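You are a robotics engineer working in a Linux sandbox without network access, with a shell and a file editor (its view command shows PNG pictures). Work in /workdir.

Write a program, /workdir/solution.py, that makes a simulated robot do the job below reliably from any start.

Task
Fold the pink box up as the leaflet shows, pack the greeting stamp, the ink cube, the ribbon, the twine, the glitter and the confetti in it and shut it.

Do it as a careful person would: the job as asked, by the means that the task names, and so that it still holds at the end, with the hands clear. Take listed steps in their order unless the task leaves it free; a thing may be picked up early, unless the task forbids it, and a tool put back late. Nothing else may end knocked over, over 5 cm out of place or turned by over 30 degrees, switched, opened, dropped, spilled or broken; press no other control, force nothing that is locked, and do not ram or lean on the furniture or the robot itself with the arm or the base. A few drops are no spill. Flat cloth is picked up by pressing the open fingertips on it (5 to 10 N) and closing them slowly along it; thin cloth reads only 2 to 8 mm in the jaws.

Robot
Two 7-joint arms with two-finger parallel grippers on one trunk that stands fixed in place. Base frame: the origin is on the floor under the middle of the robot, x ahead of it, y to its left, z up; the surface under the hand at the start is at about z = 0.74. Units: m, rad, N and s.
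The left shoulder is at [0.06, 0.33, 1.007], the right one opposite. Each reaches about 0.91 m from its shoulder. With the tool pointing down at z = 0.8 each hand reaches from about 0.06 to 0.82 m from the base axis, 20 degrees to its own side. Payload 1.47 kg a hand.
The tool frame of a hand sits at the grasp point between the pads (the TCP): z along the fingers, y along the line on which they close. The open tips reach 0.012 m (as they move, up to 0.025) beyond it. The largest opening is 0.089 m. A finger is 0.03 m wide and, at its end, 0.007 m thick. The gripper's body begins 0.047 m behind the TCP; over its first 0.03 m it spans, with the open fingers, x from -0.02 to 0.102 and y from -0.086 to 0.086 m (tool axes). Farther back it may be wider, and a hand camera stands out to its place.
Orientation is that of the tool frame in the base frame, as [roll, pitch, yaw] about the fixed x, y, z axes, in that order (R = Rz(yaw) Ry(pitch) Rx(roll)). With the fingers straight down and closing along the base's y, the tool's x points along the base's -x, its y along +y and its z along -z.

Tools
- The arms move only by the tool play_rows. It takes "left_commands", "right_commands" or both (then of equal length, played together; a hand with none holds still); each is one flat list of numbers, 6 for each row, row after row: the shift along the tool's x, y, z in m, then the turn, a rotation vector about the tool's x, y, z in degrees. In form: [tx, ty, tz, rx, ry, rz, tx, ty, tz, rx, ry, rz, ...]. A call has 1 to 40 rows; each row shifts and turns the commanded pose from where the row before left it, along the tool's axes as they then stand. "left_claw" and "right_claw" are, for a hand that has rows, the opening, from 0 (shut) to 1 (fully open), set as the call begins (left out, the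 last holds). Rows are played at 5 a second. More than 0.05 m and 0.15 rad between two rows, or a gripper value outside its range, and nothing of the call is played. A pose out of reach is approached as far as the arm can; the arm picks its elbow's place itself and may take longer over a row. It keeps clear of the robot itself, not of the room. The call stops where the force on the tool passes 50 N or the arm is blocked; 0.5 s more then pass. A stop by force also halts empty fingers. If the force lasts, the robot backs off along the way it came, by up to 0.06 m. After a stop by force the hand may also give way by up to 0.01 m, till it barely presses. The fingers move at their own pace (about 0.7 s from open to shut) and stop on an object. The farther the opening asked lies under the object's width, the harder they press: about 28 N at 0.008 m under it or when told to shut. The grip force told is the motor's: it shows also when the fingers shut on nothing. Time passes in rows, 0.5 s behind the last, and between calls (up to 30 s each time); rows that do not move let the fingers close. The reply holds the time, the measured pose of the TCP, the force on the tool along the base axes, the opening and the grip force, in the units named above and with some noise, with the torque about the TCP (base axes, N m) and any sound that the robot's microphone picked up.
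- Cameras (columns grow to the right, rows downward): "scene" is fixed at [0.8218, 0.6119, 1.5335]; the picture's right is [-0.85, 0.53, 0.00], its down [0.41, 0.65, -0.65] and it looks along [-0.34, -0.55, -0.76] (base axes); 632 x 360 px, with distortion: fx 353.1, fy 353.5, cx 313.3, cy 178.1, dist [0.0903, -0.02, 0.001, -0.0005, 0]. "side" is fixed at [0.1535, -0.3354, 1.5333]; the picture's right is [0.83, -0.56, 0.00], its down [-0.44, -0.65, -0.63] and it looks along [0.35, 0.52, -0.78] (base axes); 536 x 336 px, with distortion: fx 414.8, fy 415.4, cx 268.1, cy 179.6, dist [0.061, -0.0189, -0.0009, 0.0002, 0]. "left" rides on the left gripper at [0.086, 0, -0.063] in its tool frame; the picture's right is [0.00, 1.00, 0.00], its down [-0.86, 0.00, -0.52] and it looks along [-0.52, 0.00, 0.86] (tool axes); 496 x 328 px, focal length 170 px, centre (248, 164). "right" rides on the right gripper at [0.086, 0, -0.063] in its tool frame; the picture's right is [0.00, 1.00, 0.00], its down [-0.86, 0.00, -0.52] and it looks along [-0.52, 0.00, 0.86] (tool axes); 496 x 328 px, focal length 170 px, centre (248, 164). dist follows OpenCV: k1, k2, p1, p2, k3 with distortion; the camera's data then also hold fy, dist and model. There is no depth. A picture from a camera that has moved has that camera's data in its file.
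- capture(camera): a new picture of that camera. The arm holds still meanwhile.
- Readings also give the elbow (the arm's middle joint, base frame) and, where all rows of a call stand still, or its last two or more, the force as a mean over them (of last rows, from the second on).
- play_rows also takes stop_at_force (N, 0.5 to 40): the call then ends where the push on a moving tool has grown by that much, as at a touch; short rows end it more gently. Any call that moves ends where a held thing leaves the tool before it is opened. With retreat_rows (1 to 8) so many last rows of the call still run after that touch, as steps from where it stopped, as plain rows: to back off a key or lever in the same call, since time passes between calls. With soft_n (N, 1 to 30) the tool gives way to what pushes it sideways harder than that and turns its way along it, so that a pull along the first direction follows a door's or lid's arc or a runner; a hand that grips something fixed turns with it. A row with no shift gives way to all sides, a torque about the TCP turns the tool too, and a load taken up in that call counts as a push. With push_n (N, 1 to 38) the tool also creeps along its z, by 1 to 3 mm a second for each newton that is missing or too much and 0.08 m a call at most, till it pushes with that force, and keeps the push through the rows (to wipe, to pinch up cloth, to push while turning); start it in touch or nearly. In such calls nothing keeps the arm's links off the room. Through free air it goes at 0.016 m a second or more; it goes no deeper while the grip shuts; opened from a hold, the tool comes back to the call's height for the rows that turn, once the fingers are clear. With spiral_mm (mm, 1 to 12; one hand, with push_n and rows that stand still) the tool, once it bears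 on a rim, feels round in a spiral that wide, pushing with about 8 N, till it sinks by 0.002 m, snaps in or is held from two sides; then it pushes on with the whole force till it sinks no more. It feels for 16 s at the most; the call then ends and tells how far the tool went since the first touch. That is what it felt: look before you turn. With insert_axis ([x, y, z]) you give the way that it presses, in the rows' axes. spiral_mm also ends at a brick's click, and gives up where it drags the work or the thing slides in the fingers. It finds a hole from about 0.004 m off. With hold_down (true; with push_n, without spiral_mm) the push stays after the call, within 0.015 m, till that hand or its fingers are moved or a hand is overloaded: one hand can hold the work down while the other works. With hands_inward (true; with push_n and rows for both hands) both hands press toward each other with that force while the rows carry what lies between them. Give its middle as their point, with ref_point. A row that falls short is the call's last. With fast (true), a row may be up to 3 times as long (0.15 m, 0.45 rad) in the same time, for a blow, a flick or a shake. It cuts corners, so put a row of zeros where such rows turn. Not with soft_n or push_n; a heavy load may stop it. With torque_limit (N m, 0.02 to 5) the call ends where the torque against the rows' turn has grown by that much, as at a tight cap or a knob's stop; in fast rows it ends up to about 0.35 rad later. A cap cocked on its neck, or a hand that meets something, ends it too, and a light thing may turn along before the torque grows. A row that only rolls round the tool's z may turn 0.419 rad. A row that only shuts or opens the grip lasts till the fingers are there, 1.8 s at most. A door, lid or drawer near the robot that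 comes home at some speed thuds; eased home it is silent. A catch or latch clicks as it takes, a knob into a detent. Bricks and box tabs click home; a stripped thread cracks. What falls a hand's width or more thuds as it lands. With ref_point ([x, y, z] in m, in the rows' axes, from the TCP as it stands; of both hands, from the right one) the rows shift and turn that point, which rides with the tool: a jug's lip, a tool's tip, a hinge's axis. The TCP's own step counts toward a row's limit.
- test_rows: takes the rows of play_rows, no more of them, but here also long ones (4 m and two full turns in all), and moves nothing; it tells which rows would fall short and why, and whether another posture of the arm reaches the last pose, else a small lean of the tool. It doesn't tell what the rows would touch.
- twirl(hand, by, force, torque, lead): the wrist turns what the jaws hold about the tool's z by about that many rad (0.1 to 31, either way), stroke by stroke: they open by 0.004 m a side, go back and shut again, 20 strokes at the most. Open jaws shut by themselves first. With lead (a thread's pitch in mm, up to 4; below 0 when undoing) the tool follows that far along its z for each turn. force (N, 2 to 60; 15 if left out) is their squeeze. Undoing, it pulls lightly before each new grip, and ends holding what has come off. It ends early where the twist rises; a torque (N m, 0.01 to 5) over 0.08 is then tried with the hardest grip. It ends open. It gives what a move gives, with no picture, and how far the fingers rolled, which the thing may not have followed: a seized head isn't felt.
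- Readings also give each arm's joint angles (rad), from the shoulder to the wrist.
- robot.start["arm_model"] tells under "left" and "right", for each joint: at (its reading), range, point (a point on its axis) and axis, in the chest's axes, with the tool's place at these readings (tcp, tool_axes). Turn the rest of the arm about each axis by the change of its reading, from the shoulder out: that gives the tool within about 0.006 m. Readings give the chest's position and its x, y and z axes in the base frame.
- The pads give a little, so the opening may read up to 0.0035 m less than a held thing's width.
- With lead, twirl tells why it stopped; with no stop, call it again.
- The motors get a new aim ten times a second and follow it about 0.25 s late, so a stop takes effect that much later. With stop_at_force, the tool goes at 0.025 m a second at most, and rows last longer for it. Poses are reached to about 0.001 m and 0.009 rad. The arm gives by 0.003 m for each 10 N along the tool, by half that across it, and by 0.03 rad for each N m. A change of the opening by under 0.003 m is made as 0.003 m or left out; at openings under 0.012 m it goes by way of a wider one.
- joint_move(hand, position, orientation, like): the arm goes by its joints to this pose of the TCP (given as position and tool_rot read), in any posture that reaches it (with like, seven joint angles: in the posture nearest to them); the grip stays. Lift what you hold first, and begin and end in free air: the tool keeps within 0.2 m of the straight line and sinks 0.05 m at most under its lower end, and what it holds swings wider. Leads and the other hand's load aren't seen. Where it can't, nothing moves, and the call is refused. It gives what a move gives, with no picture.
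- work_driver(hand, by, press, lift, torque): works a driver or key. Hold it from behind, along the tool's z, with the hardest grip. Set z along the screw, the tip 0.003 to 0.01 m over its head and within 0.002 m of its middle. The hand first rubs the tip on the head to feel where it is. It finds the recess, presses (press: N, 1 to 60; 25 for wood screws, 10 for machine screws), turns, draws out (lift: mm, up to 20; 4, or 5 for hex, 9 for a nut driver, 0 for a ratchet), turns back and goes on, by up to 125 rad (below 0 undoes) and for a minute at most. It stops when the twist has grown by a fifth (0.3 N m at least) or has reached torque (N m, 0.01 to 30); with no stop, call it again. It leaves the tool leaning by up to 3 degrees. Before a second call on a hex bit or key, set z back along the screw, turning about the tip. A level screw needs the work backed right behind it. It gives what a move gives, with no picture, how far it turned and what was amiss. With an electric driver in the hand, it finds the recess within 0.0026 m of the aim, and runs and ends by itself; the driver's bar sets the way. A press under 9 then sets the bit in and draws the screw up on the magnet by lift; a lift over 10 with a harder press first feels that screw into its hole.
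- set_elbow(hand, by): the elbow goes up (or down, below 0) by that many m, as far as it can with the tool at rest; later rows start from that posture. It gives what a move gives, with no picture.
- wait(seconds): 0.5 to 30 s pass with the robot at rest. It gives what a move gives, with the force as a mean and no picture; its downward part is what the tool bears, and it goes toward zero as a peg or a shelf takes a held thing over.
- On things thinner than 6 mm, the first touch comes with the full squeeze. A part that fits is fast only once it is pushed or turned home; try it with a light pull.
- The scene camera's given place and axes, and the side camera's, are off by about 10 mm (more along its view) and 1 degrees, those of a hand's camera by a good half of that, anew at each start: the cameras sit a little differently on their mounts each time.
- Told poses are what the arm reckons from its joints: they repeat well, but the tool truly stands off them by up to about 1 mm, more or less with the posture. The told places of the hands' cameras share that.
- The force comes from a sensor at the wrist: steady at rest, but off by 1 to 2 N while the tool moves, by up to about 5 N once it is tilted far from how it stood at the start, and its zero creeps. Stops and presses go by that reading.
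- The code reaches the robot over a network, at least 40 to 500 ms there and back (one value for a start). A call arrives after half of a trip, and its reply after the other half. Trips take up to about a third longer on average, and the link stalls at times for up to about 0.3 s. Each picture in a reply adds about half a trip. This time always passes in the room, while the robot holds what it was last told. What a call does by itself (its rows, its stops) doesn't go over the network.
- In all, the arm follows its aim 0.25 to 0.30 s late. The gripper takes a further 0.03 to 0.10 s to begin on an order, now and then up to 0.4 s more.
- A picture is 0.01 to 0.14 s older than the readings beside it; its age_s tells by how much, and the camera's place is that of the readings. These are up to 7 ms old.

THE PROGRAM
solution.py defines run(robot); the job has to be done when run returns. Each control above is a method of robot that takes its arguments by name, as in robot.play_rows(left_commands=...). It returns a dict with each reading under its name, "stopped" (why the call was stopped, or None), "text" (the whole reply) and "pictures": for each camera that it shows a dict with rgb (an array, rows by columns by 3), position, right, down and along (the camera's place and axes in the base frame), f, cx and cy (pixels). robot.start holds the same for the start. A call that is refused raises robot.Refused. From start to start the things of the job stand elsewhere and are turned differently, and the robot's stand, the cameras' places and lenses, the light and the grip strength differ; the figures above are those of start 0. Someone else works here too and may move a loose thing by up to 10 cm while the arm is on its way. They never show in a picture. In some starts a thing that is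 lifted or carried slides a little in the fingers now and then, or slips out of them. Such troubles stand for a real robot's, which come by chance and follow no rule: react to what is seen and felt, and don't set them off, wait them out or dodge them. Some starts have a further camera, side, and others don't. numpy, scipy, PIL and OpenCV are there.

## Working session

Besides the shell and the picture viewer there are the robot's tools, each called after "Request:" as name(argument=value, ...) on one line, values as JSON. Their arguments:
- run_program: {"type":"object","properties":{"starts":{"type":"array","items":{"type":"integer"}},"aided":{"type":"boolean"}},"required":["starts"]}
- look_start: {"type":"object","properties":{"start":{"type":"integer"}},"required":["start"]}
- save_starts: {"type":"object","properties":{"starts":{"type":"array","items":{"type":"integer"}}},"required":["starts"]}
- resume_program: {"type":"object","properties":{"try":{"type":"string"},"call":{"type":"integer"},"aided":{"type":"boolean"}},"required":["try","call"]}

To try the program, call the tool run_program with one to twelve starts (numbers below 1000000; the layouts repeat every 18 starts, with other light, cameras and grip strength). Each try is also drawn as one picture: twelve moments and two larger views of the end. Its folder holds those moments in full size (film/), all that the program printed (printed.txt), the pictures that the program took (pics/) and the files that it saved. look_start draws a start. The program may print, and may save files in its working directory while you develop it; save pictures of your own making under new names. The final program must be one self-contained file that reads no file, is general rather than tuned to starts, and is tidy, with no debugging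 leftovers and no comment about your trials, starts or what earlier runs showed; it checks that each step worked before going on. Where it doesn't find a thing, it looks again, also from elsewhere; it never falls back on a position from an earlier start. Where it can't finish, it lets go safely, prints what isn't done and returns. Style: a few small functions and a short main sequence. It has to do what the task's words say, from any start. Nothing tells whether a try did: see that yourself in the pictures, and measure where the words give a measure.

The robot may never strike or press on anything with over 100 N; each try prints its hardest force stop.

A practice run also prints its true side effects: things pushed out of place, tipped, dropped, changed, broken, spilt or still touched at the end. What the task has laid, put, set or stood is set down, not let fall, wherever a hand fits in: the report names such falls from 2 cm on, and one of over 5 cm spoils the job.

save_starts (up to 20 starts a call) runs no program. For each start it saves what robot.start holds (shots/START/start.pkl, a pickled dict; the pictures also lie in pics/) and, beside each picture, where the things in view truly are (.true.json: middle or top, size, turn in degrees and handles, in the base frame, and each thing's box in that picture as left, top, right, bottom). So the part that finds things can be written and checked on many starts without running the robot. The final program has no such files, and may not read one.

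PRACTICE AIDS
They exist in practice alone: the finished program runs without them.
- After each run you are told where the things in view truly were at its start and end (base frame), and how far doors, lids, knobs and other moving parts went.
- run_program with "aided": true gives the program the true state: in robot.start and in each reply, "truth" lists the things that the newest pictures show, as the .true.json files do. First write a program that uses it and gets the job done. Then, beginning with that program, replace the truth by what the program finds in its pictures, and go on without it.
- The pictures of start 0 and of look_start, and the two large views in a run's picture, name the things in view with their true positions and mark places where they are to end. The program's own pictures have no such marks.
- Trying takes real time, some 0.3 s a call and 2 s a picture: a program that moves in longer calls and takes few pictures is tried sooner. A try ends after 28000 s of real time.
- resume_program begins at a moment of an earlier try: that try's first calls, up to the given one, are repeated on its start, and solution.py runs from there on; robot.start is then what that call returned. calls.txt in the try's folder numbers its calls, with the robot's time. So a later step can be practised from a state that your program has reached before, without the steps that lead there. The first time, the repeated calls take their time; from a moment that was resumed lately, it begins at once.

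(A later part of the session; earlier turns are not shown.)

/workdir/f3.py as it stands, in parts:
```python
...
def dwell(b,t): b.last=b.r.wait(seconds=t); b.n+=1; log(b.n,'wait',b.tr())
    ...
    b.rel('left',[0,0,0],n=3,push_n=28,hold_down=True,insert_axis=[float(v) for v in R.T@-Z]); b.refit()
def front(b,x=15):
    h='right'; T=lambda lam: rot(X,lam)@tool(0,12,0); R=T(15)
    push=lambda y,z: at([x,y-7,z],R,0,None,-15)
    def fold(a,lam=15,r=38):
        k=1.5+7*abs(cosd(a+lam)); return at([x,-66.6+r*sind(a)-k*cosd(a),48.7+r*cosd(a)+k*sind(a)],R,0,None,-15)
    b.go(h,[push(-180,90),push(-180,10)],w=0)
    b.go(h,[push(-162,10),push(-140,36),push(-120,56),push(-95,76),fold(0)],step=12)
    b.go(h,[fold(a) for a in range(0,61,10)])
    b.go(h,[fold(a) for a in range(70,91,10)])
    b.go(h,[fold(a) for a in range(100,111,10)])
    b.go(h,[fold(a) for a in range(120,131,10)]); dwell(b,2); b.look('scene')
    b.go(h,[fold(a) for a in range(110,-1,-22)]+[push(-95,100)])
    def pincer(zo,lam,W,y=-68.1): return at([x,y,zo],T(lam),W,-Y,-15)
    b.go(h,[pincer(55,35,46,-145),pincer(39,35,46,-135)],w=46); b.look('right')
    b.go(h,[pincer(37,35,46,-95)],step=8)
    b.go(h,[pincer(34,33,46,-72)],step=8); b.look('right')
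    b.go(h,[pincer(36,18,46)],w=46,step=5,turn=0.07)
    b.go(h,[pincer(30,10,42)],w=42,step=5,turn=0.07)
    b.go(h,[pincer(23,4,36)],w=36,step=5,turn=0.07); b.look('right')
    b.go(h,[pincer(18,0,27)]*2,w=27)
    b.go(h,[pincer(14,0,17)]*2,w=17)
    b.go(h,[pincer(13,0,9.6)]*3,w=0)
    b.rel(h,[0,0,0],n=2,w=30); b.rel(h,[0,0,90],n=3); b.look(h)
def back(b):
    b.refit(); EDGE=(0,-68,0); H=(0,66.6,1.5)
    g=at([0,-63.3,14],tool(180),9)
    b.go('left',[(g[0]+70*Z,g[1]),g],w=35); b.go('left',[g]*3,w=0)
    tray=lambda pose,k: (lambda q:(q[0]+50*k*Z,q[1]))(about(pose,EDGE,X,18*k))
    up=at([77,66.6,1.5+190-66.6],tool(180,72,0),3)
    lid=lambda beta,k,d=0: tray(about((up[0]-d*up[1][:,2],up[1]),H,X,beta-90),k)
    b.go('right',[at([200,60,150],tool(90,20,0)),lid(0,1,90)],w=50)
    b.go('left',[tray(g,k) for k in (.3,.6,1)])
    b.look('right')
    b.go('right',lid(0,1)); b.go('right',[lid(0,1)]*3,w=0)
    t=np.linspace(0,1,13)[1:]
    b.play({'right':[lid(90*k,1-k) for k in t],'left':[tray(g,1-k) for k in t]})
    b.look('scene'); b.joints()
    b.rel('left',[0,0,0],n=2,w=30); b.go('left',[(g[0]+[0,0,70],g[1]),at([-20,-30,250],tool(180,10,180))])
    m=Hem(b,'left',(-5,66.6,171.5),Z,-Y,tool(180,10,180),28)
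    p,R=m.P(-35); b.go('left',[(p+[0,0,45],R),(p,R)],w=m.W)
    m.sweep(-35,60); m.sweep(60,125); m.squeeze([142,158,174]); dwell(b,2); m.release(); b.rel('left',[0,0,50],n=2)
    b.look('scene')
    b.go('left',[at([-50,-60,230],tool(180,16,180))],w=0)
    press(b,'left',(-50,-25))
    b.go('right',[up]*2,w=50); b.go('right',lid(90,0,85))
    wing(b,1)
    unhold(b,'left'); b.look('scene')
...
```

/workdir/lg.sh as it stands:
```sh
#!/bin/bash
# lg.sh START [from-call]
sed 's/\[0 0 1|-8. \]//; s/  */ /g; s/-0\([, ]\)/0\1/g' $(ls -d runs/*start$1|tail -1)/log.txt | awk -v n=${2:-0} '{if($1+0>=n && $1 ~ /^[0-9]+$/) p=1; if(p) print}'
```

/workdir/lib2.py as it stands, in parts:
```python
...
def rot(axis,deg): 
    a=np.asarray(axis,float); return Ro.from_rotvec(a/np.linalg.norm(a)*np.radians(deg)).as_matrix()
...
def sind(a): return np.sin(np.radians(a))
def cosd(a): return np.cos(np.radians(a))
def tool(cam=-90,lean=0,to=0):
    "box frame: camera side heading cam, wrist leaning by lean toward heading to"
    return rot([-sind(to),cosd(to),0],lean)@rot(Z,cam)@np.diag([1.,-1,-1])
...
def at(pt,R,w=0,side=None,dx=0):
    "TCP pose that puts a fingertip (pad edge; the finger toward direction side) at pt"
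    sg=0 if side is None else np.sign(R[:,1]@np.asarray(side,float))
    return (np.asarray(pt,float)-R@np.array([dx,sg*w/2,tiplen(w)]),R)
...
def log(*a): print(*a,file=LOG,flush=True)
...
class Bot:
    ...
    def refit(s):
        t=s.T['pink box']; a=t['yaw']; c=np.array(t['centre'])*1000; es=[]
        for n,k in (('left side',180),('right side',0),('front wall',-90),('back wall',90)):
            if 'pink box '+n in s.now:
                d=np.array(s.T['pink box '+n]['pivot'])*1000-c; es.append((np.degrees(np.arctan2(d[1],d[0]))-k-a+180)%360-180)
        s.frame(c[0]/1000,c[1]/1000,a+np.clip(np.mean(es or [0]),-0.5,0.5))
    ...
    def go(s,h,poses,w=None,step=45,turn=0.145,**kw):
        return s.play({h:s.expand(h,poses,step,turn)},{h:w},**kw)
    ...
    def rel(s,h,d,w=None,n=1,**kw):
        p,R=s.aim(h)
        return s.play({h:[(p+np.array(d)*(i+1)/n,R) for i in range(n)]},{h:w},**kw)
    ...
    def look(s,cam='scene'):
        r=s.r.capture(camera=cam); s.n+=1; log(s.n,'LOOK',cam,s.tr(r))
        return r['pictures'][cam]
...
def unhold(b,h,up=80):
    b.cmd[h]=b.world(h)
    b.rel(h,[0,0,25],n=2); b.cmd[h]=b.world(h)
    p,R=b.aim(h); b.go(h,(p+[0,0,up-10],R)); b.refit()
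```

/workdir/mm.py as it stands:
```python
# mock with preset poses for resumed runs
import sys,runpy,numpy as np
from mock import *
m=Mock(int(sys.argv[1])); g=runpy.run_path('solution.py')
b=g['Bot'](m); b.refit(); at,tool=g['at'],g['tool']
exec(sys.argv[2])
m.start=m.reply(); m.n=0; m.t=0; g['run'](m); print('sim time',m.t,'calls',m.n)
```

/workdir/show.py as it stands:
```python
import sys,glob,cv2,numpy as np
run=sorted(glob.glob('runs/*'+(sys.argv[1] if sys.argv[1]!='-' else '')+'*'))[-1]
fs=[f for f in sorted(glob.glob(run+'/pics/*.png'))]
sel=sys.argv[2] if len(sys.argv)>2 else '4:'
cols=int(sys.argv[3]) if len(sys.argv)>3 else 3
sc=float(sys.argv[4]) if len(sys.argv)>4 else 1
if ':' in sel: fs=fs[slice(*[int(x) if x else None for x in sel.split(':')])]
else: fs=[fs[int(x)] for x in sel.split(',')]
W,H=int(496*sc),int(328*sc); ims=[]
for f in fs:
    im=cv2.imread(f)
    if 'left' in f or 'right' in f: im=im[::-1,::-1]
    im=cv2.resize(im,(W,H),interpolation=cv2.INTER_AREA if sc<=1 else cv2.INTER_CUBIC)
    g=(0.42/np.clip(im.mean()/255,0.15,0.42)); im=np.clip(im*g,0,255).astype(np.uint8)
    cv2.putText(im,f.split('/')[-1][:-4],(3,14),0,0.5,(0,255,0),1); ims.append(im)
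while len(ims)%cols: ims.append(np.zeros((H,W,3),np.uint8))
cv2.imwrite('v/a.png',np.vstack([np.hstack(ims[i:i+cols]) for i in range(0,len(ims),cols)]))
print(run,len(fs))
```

```bash
cd /workdir && sed -i 's/ lbe=\(89\|9[0-2]\)//g; s/ rbe=9[0-3]//g' runs/021_*/log.txt; ./lg.sh 22 59 | cut -c1-200
```

```text
59 L -103,-3,10 F-4,2,2 w3 [-1 1 2|-88 ] fw=14 lfe=79 ls=90 rfe=80 rs=90 
59 R 101,-4,16 e-1,-1,2 F5,-2,3 w3 [-1 1 2|-88 ] fw=14 lfe=79 ls=90 rfe=80 rs=90 
60 R 100,-3,16 F0,0,0 w40 [1 0 2|-88 1] fw=14 lfe=78 ls=89 rfe=50 rs=75 
61 R 100,-4,95 F0,0,0 w40 [1 0 2|-88 1] fw=14 lfe=78 ls=89 rfe=50 rs=75 
62 L -101,-3,9 e1,0,12 F-1,-4,26 w3 [1 0 1|-88 ] fw=14 lfe=78 ls=89 rfe=50 rs=75 
63 L -101,-3,8 e1,0,12 F-1,-4,28 w3 [1 0 1|-88 ] fw=14 lfe=78 ls=89 rfe=50 rs=75 
64 R 59,-201,131 F0,0,0 w40 [0 1 1|-88 ] fw=14 iw=1 lfe=78 ls=90 rfe=50 wt=1 
65 R 38,-187,8 F0,0,0 w0 [0 1 1|-88 ] fw=14 iw=1 lfe=79 ls=90 rfe=50 wt=1 
66 R 39,-74,84 F1,-1,0 w0 [0 3 4|-87 2] fw=85 iw=5 lfe=89 ls=91 rfe=87 wt=6 
67 R 38,-38,70 e-2,-3,2 F1,-6,4 w0 [-1 5 1|-87 ] fw=91 iw=12 lfe=90 ls=90 rfe=109 rs=66 wt=44 
68 R 36,-28,55 e-3,-1,6 F0,-3,7 w0 [-1 6 1|-87 ] fw=91 iw=12 lfe=90 ls=90 rfe=108 rs=87 wt=77 
69 R 36,-27,45 e-3,1,7 F0,-1,7 w0 [-1 6 1|-87 ] fw=91 iw=12 lfe=90 ls=90 rfe=92 rs=90 wt=97 
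70 R 36,-27,38 e-4,5,11 F1,1,12 w0 [-1 6 1|-87 ] fw=91 iw=25 lfe=90 ls=90 rfe=90 rs=90 wt=99 
71 wait [-1 6 1|-87 ] fw=90 iw=27 lfe=90 ls=90 rfe=90 rs=90 wt=99
72 LOOK scene [-1 6 1|-87 ] fw=90 iw=27 lfe=90 ls=90 rfe=90 rs=90 wt=99
73 R 38,-102,97 F0,0,0 w0 [-1 5 1|-87 ] fw=50 iw=12 lfe=87 ls=90 rfe=75 wt=56 
74 R 38,-115,50 F0,0,0 w46 [-1 5 1|-87 ] fw=50 iw=12 lfe=87 ls=90 rfe=75 wt=56 
75 LOOK right [-1 5 1|-87 ] fw=50 iw=12 lfe=87 ls=90 rfe=75 wt=56
76 R 39,-75,49 F0,-1,3 w47 [-1 5 1|-87 ] fw=76 iw=12 lfe=89 ls=90 rfe=96 rs=72 wt=64 
77 R 38,-52,47 e-1,-1,3 F-1,-2,5 w47 [-1 5 1|-87 ] fw=91 iw=12 lfe=90 ls=90 rfe=117 rs=78 wt=65 
78 LOOK right [-1 5 1|-87 ] fw=90 iw=12 lfe=90 ls=90 rfe=117 rs=78 wt=65
79 R 38,-45,43 e-1,0,3 F-1,-1,3 w48 [-1 5 1|-87 ] fw=90 iw=15 lfe=90 ls=90 rfe=110 rs=89 wt=80 
80 R 38,-45,35 e-2,2,4 F0,1,5 w43 [-1 5 1|-87 ] fw=89 iw=20 lfe=90 ls=90 rfe=90 rs=90 wt=96 
81 R 38,-46,29 e-1,4,8 F1,2,10 w38 [-1 5 1|-87 ] fw=89 iw=40 lfe=90 ls=90 rfe=90 rs=90 wt=98 
82 LOOK right [-1 5 1|-87 ] fw=89 iw=41 lfe=90 ls=90 rfe=90 rs=90 wt=98
83 R 38,-51,19 e-1,3,4 F-1,3,2 w25 [-1 5 1|-87 ] fw=89 iw=59 lfe=90 ls=90 rfe=90 rs=90 wt=97 
84 R 39,-53,17 e-1,6,6 F1,5,7 w23 [0 4 1|-88 ] fw=89 iw=63 lfe=90 ls=90 rfe=90 rs=90 wt=96 
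85 R 38,-55,17 e-1,8,7 F0,8,7 w22 [0 3 1|-88 ] fw=89 iw=67 lfe=90 ls=90 rfe=90 rs=90 wt=93 
86 R 39,-54,18 e-1,9,8 F0,3,1 w30 [0 3 1|-88 ] fw=88 iw=60 lfe=90 ls=90 rfe=90 rs=90 wt=91 
87 R 39,-64,100 F0,0,0 w30 [0 1 1|-89 ] fw=51 iw=35 lfe=87 ls=90 rfe=75 rs=75 wt=57 
88 LOOK right [0 1 1|-89 ] fw=51 iw=35 lfe=87 ls=90 rfe=75 rs=75 wt=57
89 LOOK left [0 1 1|-89 ] fw=51 iw=35 lfe=87 ls=90 rfe=75 rs=75 wt=57
```

```bash
cd /workdir
cat > m.py <<'E'
def run(robot):
    b=Bot(robot,80); h='right'; x=25
    try:
        b.refit(); T=lambda lam: rot(X,lam)@tool(0,12,0)
        def pincer(zo,lam,W,y=-68.1): return at([x,y,zo],T(lam),W,-Y,-15)
        b.go(h,[pincer(22,0,35)],w=35,step=5,turn=0.07)
        b.go(h,[pincer(12,0,33)],step=4)
        b.go(h,[pincer(5,0,33)],step=4)
        b.go(h,[pincer(5.5,0,20)]*2,w=20)
        b.go(h,[pincer(5.5,0,9.6)]*4,w=0)
        b.look(h)
        b.rel(h,[0,0,0],n=2,w=30); b.rel(h,[0,0,90],n=3); b.look(h)
        b.rel('left',[0,0,0],n=2,w=30); unhold(b,'left'); b.look('left')
    except Abort: log('ABORT')
E
cat lib2.py f3.py m.py > solution.py
```

```text
(no output)
```

Request:
resume_program(try="021_start22", call=80, aided=true)

```text
start 22: the program ran to its end; ended at 176 s after 13 calls; force stops 0; side effects: swap box inner is still touched; picture: runs/022_start22/film.png
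truly, at the start (base frame, m): pink box middle [0.463, 0.192, 0.741], turned -88.0 degrees; greeting stamp middle [0.481, -0.356, 0.757], turned 9.0 degrees; pink box inside top [0.465, 0.192, 0.743], turned -88.0 degrees; ink cube middle [0.571, -0.346, 0.757], turned -5.0 degrees; ribbon middle [0.472, -0.178, 0.757], turned -6.0 degrees; twine middle [0.564, -0.173, 0.757], turned 12.0 degrees; glitter middle [0.474, -0.268, 0.757], turned 10.0 degrees; confetti middle [0.566, -0.263, 0.757], turned -4.0 degrees; pink box right side middle [0.468, 0.067, 0.741], turned to 0.0 degrees (shut 90.0, open 0.0); pink box right back ear middle [0.557, 0.07, 0.741], turned to 0.0 degrees (shut 90.0, open 0.0); pink box back wall middle [0.554, 0.195, 0.741], turned to -0.0 degrees (shut 90.0, open 0.0); pink box right front ear middle [0.375, 0.064, 0.741], turned to -0.0 degrees (shut 90.0, open 0.0); pink box front wall middle [0.373, 0.189, 0.741], turned to -0.0 degrees (shut 90.0, open 0.0); pink box right lid wing middle [0.645, 0.084, 0.741], turned to 0.0 degrees (shut 90.0, open 0.0); pink box wall top middle [0.346, 0.188, 0.741], turned to -0.0 degrees (shut 90.0, open 0.0); pink box lid middle [0.639, 0.198, 0.741], turned to -0.0 degrees (shut 90.0, open 0.0)
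truly, at the end (base frame, m): pink box middle [0.464, 0.189, 0.741], turned -88.0 degrees; greeting stamp middle [0.481, -0.356, 0.757], turned 9.0 degrees; pink box inside top [0.466, 0.189, 0.743], turned -88.0 degrees; ink cube middle [0.571, -0.346, 0.757], turned -5.0 degrees; ribbon middle [0.472, -0.178, 0.757], turned -6.0 degrees; twine middle [0.564, -0.173, 0.757], turned 12.0 degrees; glitter middle [0.474, -0.268, 0.757], turned 10.0 degrees; confetti middle [0.566, -0.263, 0.757], turned -4.0 degrees; pink box inner wall middle [0.402, 0.188, 0.796], turned to 36.2 degrees (shut 90.0, open 0.0); pink box wall top middle [0.378, 0.187, 0.786], turned to 63.2 degrees (shut 90.0, open 0.0); pink box right front ear middle [0.4, 0.111, 0.769], turned to 83.5 degrees (shut 90.0, open 0.0); pink box front wall middle [0.386, 0.187, 0.763], turned to 62.7 degrees (shut 90.0, open 0.0); pink box left side middle [0.461, 0.294, 0.765], turned to 81.1 degrees (shut 90.0, open 0.0); pink box left back ear middle [0.525, 0.27, 0.769], turned to 89.3 degrees (shut 90.0, open 0.0); pink box right side middle [0.467, 0.084, 0.765], turned to 81.1 degrees (shut 90.0, open 0.0); pink box left front ear middle [0.395, 0.264, 0.769], turned to 83.5 degrees (shut 90.0, open 0.0)
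truly, parts that move: pink box right side turns from 90 (shut) to 0 (open) degrees: 0 at the start, 0 to 90.3 on the way, 81.1 at the end; pink box right back ear turns from 90 (shut) to 0 (open) degrees: 0 at the start, 0 to 92.2 on the way, 92.1 at the end; pink box back wall turns from 90 (shut) to 0 (open) degrees: -0 at the start, -0.1 to 0.7 on the way, 0.2 at the end; pink box right front ear turns from 90 (shut) to 0 (open) degrees: -0 at the start, -0 to 117.4 on the way, 83.5 at the end; pink box front wall turns from 90 (shut) to 0 (open) degrees: -0 at the start, -0 to 90.7 on the way, 62.7 at the end; pink box right lid wing turns from 90 (shut) to 0 (open) degrees: 0 at the start, 0 to 0 on the way, 0 at the end; pink box wall top turns from 90 (shut) to 0 (open) degrees: -0 at the start, -0 to 98.7 on the way, 63.2 at the end; pink box lid turns from 90 (shut) to 0 (open) degrees: -0 at the start, -0 to -0 on the way, -0 at the end
```

```bash
cd /workdir && sed -i 's/ lbe=\(89\|9[0-2]\)//g; s/ rbe=9[0-3]//g' runs/022_*/log.txt; ./lg.sh 22 59 | cut -c1-200; python3 show.py start22 0: 3 1
```

```text
81 R 37,-53,24 e-3,-2,5 F-1,-2,12 w38 fw=89 iw=53 lfe=90 ls=90 rfe=90 rs=90 wt=98 
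82 R 36,-52,18 e-3,0,9 F0,-2,16 w40 fw=90 iw=59 lfe=90 ls=90 rfe=90 rs=90 wt=98 
83 R 35,-51,14 e-4,1,11 F-1,-1,21 w44 fw=90 iw=60 lfe=90 ls=90 rfe=90 rs=90 wt=98 
84 R 35,-52,14 e-4,6,11 F-6,8,15 w43 fw=89 iw=61 lfe=90 ls=90 rfe=90 rs=90 wt=97 
85 R 36,-55,15 e-4,8,11 F-7,11,13 w43 [2 -2 1|-88 ] fw=89 iw=61 lfe=90 ls=90 rfe=90 rs=90 wt=97 
86 LOOK right [2 -2 1|-88 ] fw=89 iw=61 lfe=90 ls=90 rfe=90 rs=90 wt=97
87 R 36,-55,15 e-4,8,11 F-1,1,0 w43 [2 -2 1|-88 ] fw=89 iw=62 lfe=90 ls=90 rfe=90 rs=90 wt=97 
88 R 40,-66,66 e1,-3,-26 F0,0,2 w29 [2 -3 1|-88 ] fw=63 iw=36 lfe=88 ls=90 rfe=84 rs=81 wt=64 STOP stopped in row 3 (right hand): the held thing left the tool; the commanded pose is now the measured o
89 LOOK right [2 -3 1|-88 ] fw=63 iw=36 lfe=88 ls=90 rfe=84 rs=81 wt=64
90 L -102,-5,4 e-1,-1,-4 F-2,-2,21 w32 [2 -3 1|-88 ] fw=63 iw=36 lfe=84 ls=81 rfe=84 rs=81 wt=64 
91 L -102,-6,19 e0,-1,-10 F0,1,0 w30 [2 -2 1|-88 ] fw=63 iw=36 lfe=84 ls=81 rfe=84 rs=81 wt=63 
92 L -103,-6,90 F0,1,0 w30 [2 -2 1|-88 ] fw=63 iw=36 lfe=84 ls=81 rfe=84 rs=81 wt=63 
93 LOOK left fw=63 iw=36 lfe=84 ls=81 rfe=84 rs=81 wt=63
runs/022_start22 3
```

View /workdir/v/a.png

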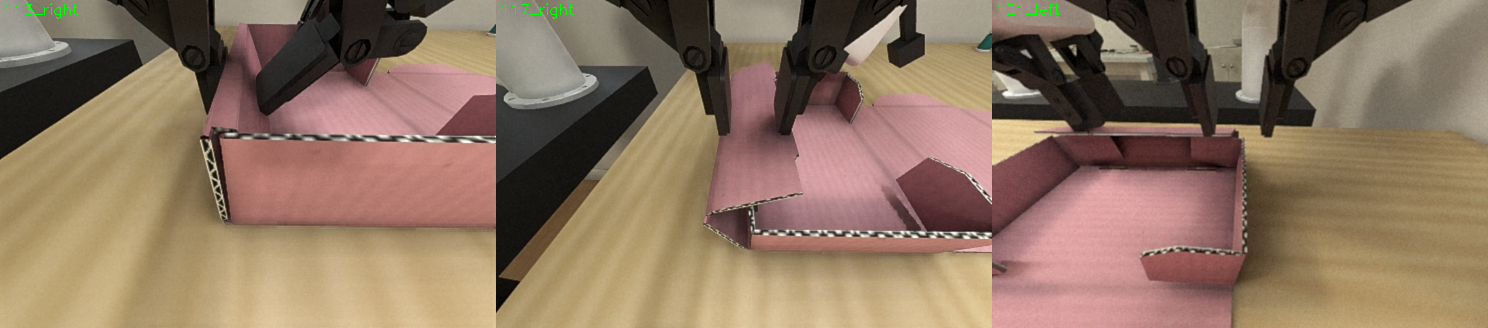

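```bash
cd /workdir && python3 - <<'E'
s=open('/workdir/f3.py').read()
i=s.index('def front(b'); j=s.index('def back(b):')
new='''def front(b,x=15):
    h='right'; T=lambda lam: rot(X,lam)@tool(0,2,0)
    push=lambda y,z: at([x,y-7,z],T(15))
    def fold(a):
        lam=np.interp(a,[80,120],[15,0]); r=np.interp(a,[70,110],[32,38]); t=np.clip(a-12,0,97)
        k=1.5+7*abs(cosd(a+lam)); return at([x,-65+6.6*sind(t)+r*sind(a)-k*cosd(a),48+6.6*cosd(t)+r*cosd(a)+k*sind(a)],T(lam))
    b.go(h,[push(-180,90),push(-180,8)],w=0)
    b.go(h,[push(-164,8),push(-140,36),push(-120,56),push(-95,76),fold(0)],step=12)
    b.go(h,[fold(a) for a in range(0,101,10)])
    b.go(h,[fold(a) for a in range(110,131,10)])
    b.go(h,[fold(a) for a in range(140,161,10)]); dwell(b,2); b.look('right')
    b.go(h,[fold(a) for a in range(140,39,-20)]+[push(-90,100)]); b.refit()
    def pincer(zo,lam,W,y=-68.1): return at([x,y,zo],T(lam),W,-Y)
    b.go(h,[pincer(55,25,48,-125),pincer(46,25,48,-108)],w=48); b.look('right')
    b.go(h,[pincer(38,24,48,-95),pincer(35,22,48,-80)],step=6)
    b.go(h,[pincer(33,20,48)],step=6); b.look('right')
    b.go(h,[pincer(25,12,48)],step=4,turn=0.07)
    b.go(h,[pincer(15,5,45)],w=45,step=4,turn=0.07); b.look('right')
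    b.go(h,[pincer(7,0,37)],w=37,step=4)
    b.go(h,[pincer(4.5,0,26)]*2,w=26)
    b.go(h,[pincer(4.5,0,9.6)]*4,w=0); b.look('right')
    b.rel(h,[0,0,0],n=2,w=30); b.rel(h,[0,0,90],n=3); b.look(h)
'''
s=s[:i]+new+s[j:]
open('/workdir/f3.py','w').write(s)
E
cat > m.py <<'E'
def run(robot):
    b=Bot(robot,64)
    try:
        b.refit()
        front(b)
    except Abort: log('ABORT')
E
cat lib2.py f3.py m.py > solution.py
python3 mm.py 40 "b.jump('left',at([-101,-3,8],tool(90,22,90)),[-0.5,-0.3,0.4,2.2,0.1,1.1,0]); b.jump('right',at([60,-200,130],tool(0)),[0,0.6,1.0,1.6,-0.5,1.3,2.6]); m.w['left']=3"
```

```text
   joint_move left [-0.4  0.4  0.5  2.1 -0.2  1.   0.2] err 0
   joint_move right [ 0.3  0.3  0.9  2.  -0.3  1.   2.9] err 0
sim time 29.79999999999997 calls 23
```

Request:
resume_program(try="021_start22", call=64, aided=true)

```text
start 22: the program ran to its end; ended at 166 s after 20 calls; force stops 0; side effects: swap box is still touched; swap box front is still touched; swap box inner is still touched; swap box left side is still touched; picture: runs/023_start22/film.png
truly, at the start (base frame, m): pink box middle [0.463, 0.192, 0.741], turned -88.0 degrees; greeting stamp middle [0.481, -0.356, 0.757], turned 9.0 degrees; pink box inside top [0.465, 0.192, 0.743], turned -88.0 degrees; ink cube middle [0.571, -0.346, 0.757], turned -5.0 degrees; ribbon middle [0.472, -0.178, 0.757], turned -6.0 degrees; twine middle [0.564, -0.173, 0.757], turned 12.0 degrees; glitter middle [0.474, -0.268, 0.757], turned 10.0 degrees; confetti middle [0.566, -0.263, 0.757], turned -4.0 degrees; pink box right side middle [0.468, 0.067, 0.741], turned to 0.0 degrees (shut 90.0, open 0.0); pink box right back ear middle [0.557, 0.07, 0.741], turned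 to 0.0 degrees (shut 90.0, open 0.0); pink box back wall middle [0.554, 0.195, 0.741], turned to -0.0 degrees (shut 90.0, open 0.0); pink box right front ear middle [0.375, 0.064, 0.741], turned to -0.0 degrees (shut 90.0, open 0.0); pink box front wall middle [0.373, 0.189, 0.741], turned to -0.0 degrees (shut 90.0, open 0.0); pink box right lid wing middle [0.645, 0.084, 0.741], turned to 0.0 degrees (shut 90.0, open 0.0); pink box wall top middle [0.346, 0.188, 0.741], turned to -0.0 degrees (shut 90.0, open 0.0); pink box lid middle [0.639, 0.198, 0.741], turned to -0.0 degrees (shut 90.0, open 0.0)
truly, at the end (base frame, m): pink box middle [0.464, 0.191, 0.741], turned -88.0 degrees; greeting stamp middle [0.481, -0.356, 0.757], turned 9.0 degrees; pink box inside top [0.466, 0.191, 0.743], turned -88.0 degrees; ink cube middle [0.571, -0.346, 0.757], turned -5.0 degrees; ribbon middle [0.472, -0.178, 0.757], turned -6.0 degrees; twine middle [0.564, -0.173, 0.757], turned 12.0 degrees; glitter middle [0.474, -0.268, 0.757], turned 10.0 degrees; confetti middle [0.566, -0.263, 0.757], turned -4.0 degrees; pink box left side middle [0.46, 0.292, 0.765], turned to 89.9 degrees (shut 90.0, open 0.0); pink box inner wall middle [0.424, 0.189, 0.784], turned to 68.7 degrees (shut 90.0, open 0.0); pink box wall top middle [0.401, 0.188, 0.791], turned to 43.5 degrees (shut 90.0, open 0.0); pink box front wall middle [0.398, 0.188, 0.765], turned to 90.6 degrees (shut 90.0, open 0.0); pink box left back ear middle [0.525, 0.268, 0.765], turned to 89.3 degrees (shut 90.0, open 0.0); pink box right front ear middle [0.416, 0.115, 0.764], turned to 114.9 degrees (shut 90.0, open 0.0); pink box left front ear middle [0.398, 0.261, 0.765], turned to 90.1 degrees (shut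 90.0, open 0.0); pink box right side middle [0.468, 0.09, 0.765], turned to 92.2 degrees (shut 90.0, open 0.0)
truly, parts that move: pink box right side turns from 90 (shut) to 0 (open) degrees: 0 at the start, 0 to 92.2 on the way, 92.2 at the end; pink box right back ear turns from 90 (shut) to 0 (open) degrees: 0 at the start, 0 to 92.2 on the way, 92.1 at the end; pink box back wall turns from 90 (shut) to 0 (open) degrees: -0 at the start, -0.1 to 0.7 on the way, 0.2 at the end; pink box right front ear turns from 90 (shut) to 0 (open) degrees: -0 at the start, -0 to 123.5 on the way, 114.9 at the end; pink box front wall turns from 90 (shut) to 0 (open) degrees: -0 at the start, -0 to 90.6 on the way, 90.6 at the end; pink box right lid wing turns from 90 (shut) to 0 (open) degrees: 0 at the start, 0 to 0 on the way, 0 at the end; pink box wall top turns from 90 (shut) to 0 (open) degrees: -0 at the start, -0 to 98.5 on the way, 43.5 at the end; pink box lid turns from 90 (shut) to 0 (open) degrees: -0 at the start, -0 to -0 on the way, -0 at the end
```

```bash
cd /workdir && sed -i 's/ lbe=\(89\|9[0-2]\)//g; s/ rbe=9[0-3]//g' runs/023_*/log.txt; ./lg.sh 22 59 | grep -v LOOK| cut -c1-200; python3 show.py start22 0: 3 1
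```

```text
65 R 16,-186,8 F-1,0,0 w0 fw=14 iw=1 lfe=79 ls=90 rfe=50 wt=1 
66 R 16,-73,86 F1,-2,0 w0 [0 2 3|-88 1] fw=88 iw=5 lfe=90 ls=90 rfe=89 wt=6 
67 R 14,-21,50 e-1,1,5 F-2,-2,4 w0 [0 2 1|-88 ] fw=90 iw=12 lfe=90 ls=90 rfe=103 rs=88 wt=80 
68 R 15,-22,33 e0,4,6 F-1,0,7 w0 [0 2 1|-88 ] fw=91 iw=18 lfe=90 ls=90 rfe=91 rs=90 wt=98 
69 R 15,-30,22 e0,7,8 F-2,6,6 w0 [0 2 1|-88 ] fw=90 iw=47 lfe=90 ls=90 rfe=90 rs=90 wt=98 
70 wait [0 2 1|-88 ] fw=90 iw=49 lfe=90 ls=90 rfe=90 rs=90 wt=98
72 R 16,-97,100 F0,1,0 w0 [0 2 2|-88 ] fw=50 iw=25 lfe=87 ls=90 rfe=74 wt=56 
73 R 15,-86,57 F0,0,1 w48 fw=55 iw=27 lfe=87 ls=90 rfe=78 wt=64 
75 R 15,-57,46 e0,1,2 F-1,0,4 w49 fw=82 iw=28 lfe=89 ls=90 rfe=119 rs=80 wt=65 
76 R 17,-45,42 F0,-1,2 w49 fw=89 iw=28 lfe=90 ls=90 rfe=124 rs=86 wt=65 
78 R 16,-43,38 e1,1,7 F4,-4,13 w50 fw=90 iw=33 lfe=90 ls=90 rfe=122 rs=92 wt=68 
79 R 16,-42,36 e1,3,18 F13,-9,31 w52 fw=91 iw=54 lfe=90 ls=90 rfe=119 rs=92 wt=54 
81 R 16,-41,34 e1,8,24 F12,-2,35 w56 [-1 0 1|-88 ] fw=90 iw=64 lfe=90 ls=90 rfe=116 rs=92 wt=46 
82 R 16,-41,34 e1,13,26 a2 F11,3,35 w55 [-1 0 1|-88 ] fw=91 iw=68 lfe=90 ls=90 rfe=115 rs=92 wt=44 
 q [[-0.5, 1.1, 1.0, 1.4, 2.4, -1.4, -2.5], [1.1, 0.7, -0.1, 1.6, 0.1, 0.8, 2.4]]
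ABORT
runs/023_start22 6
```

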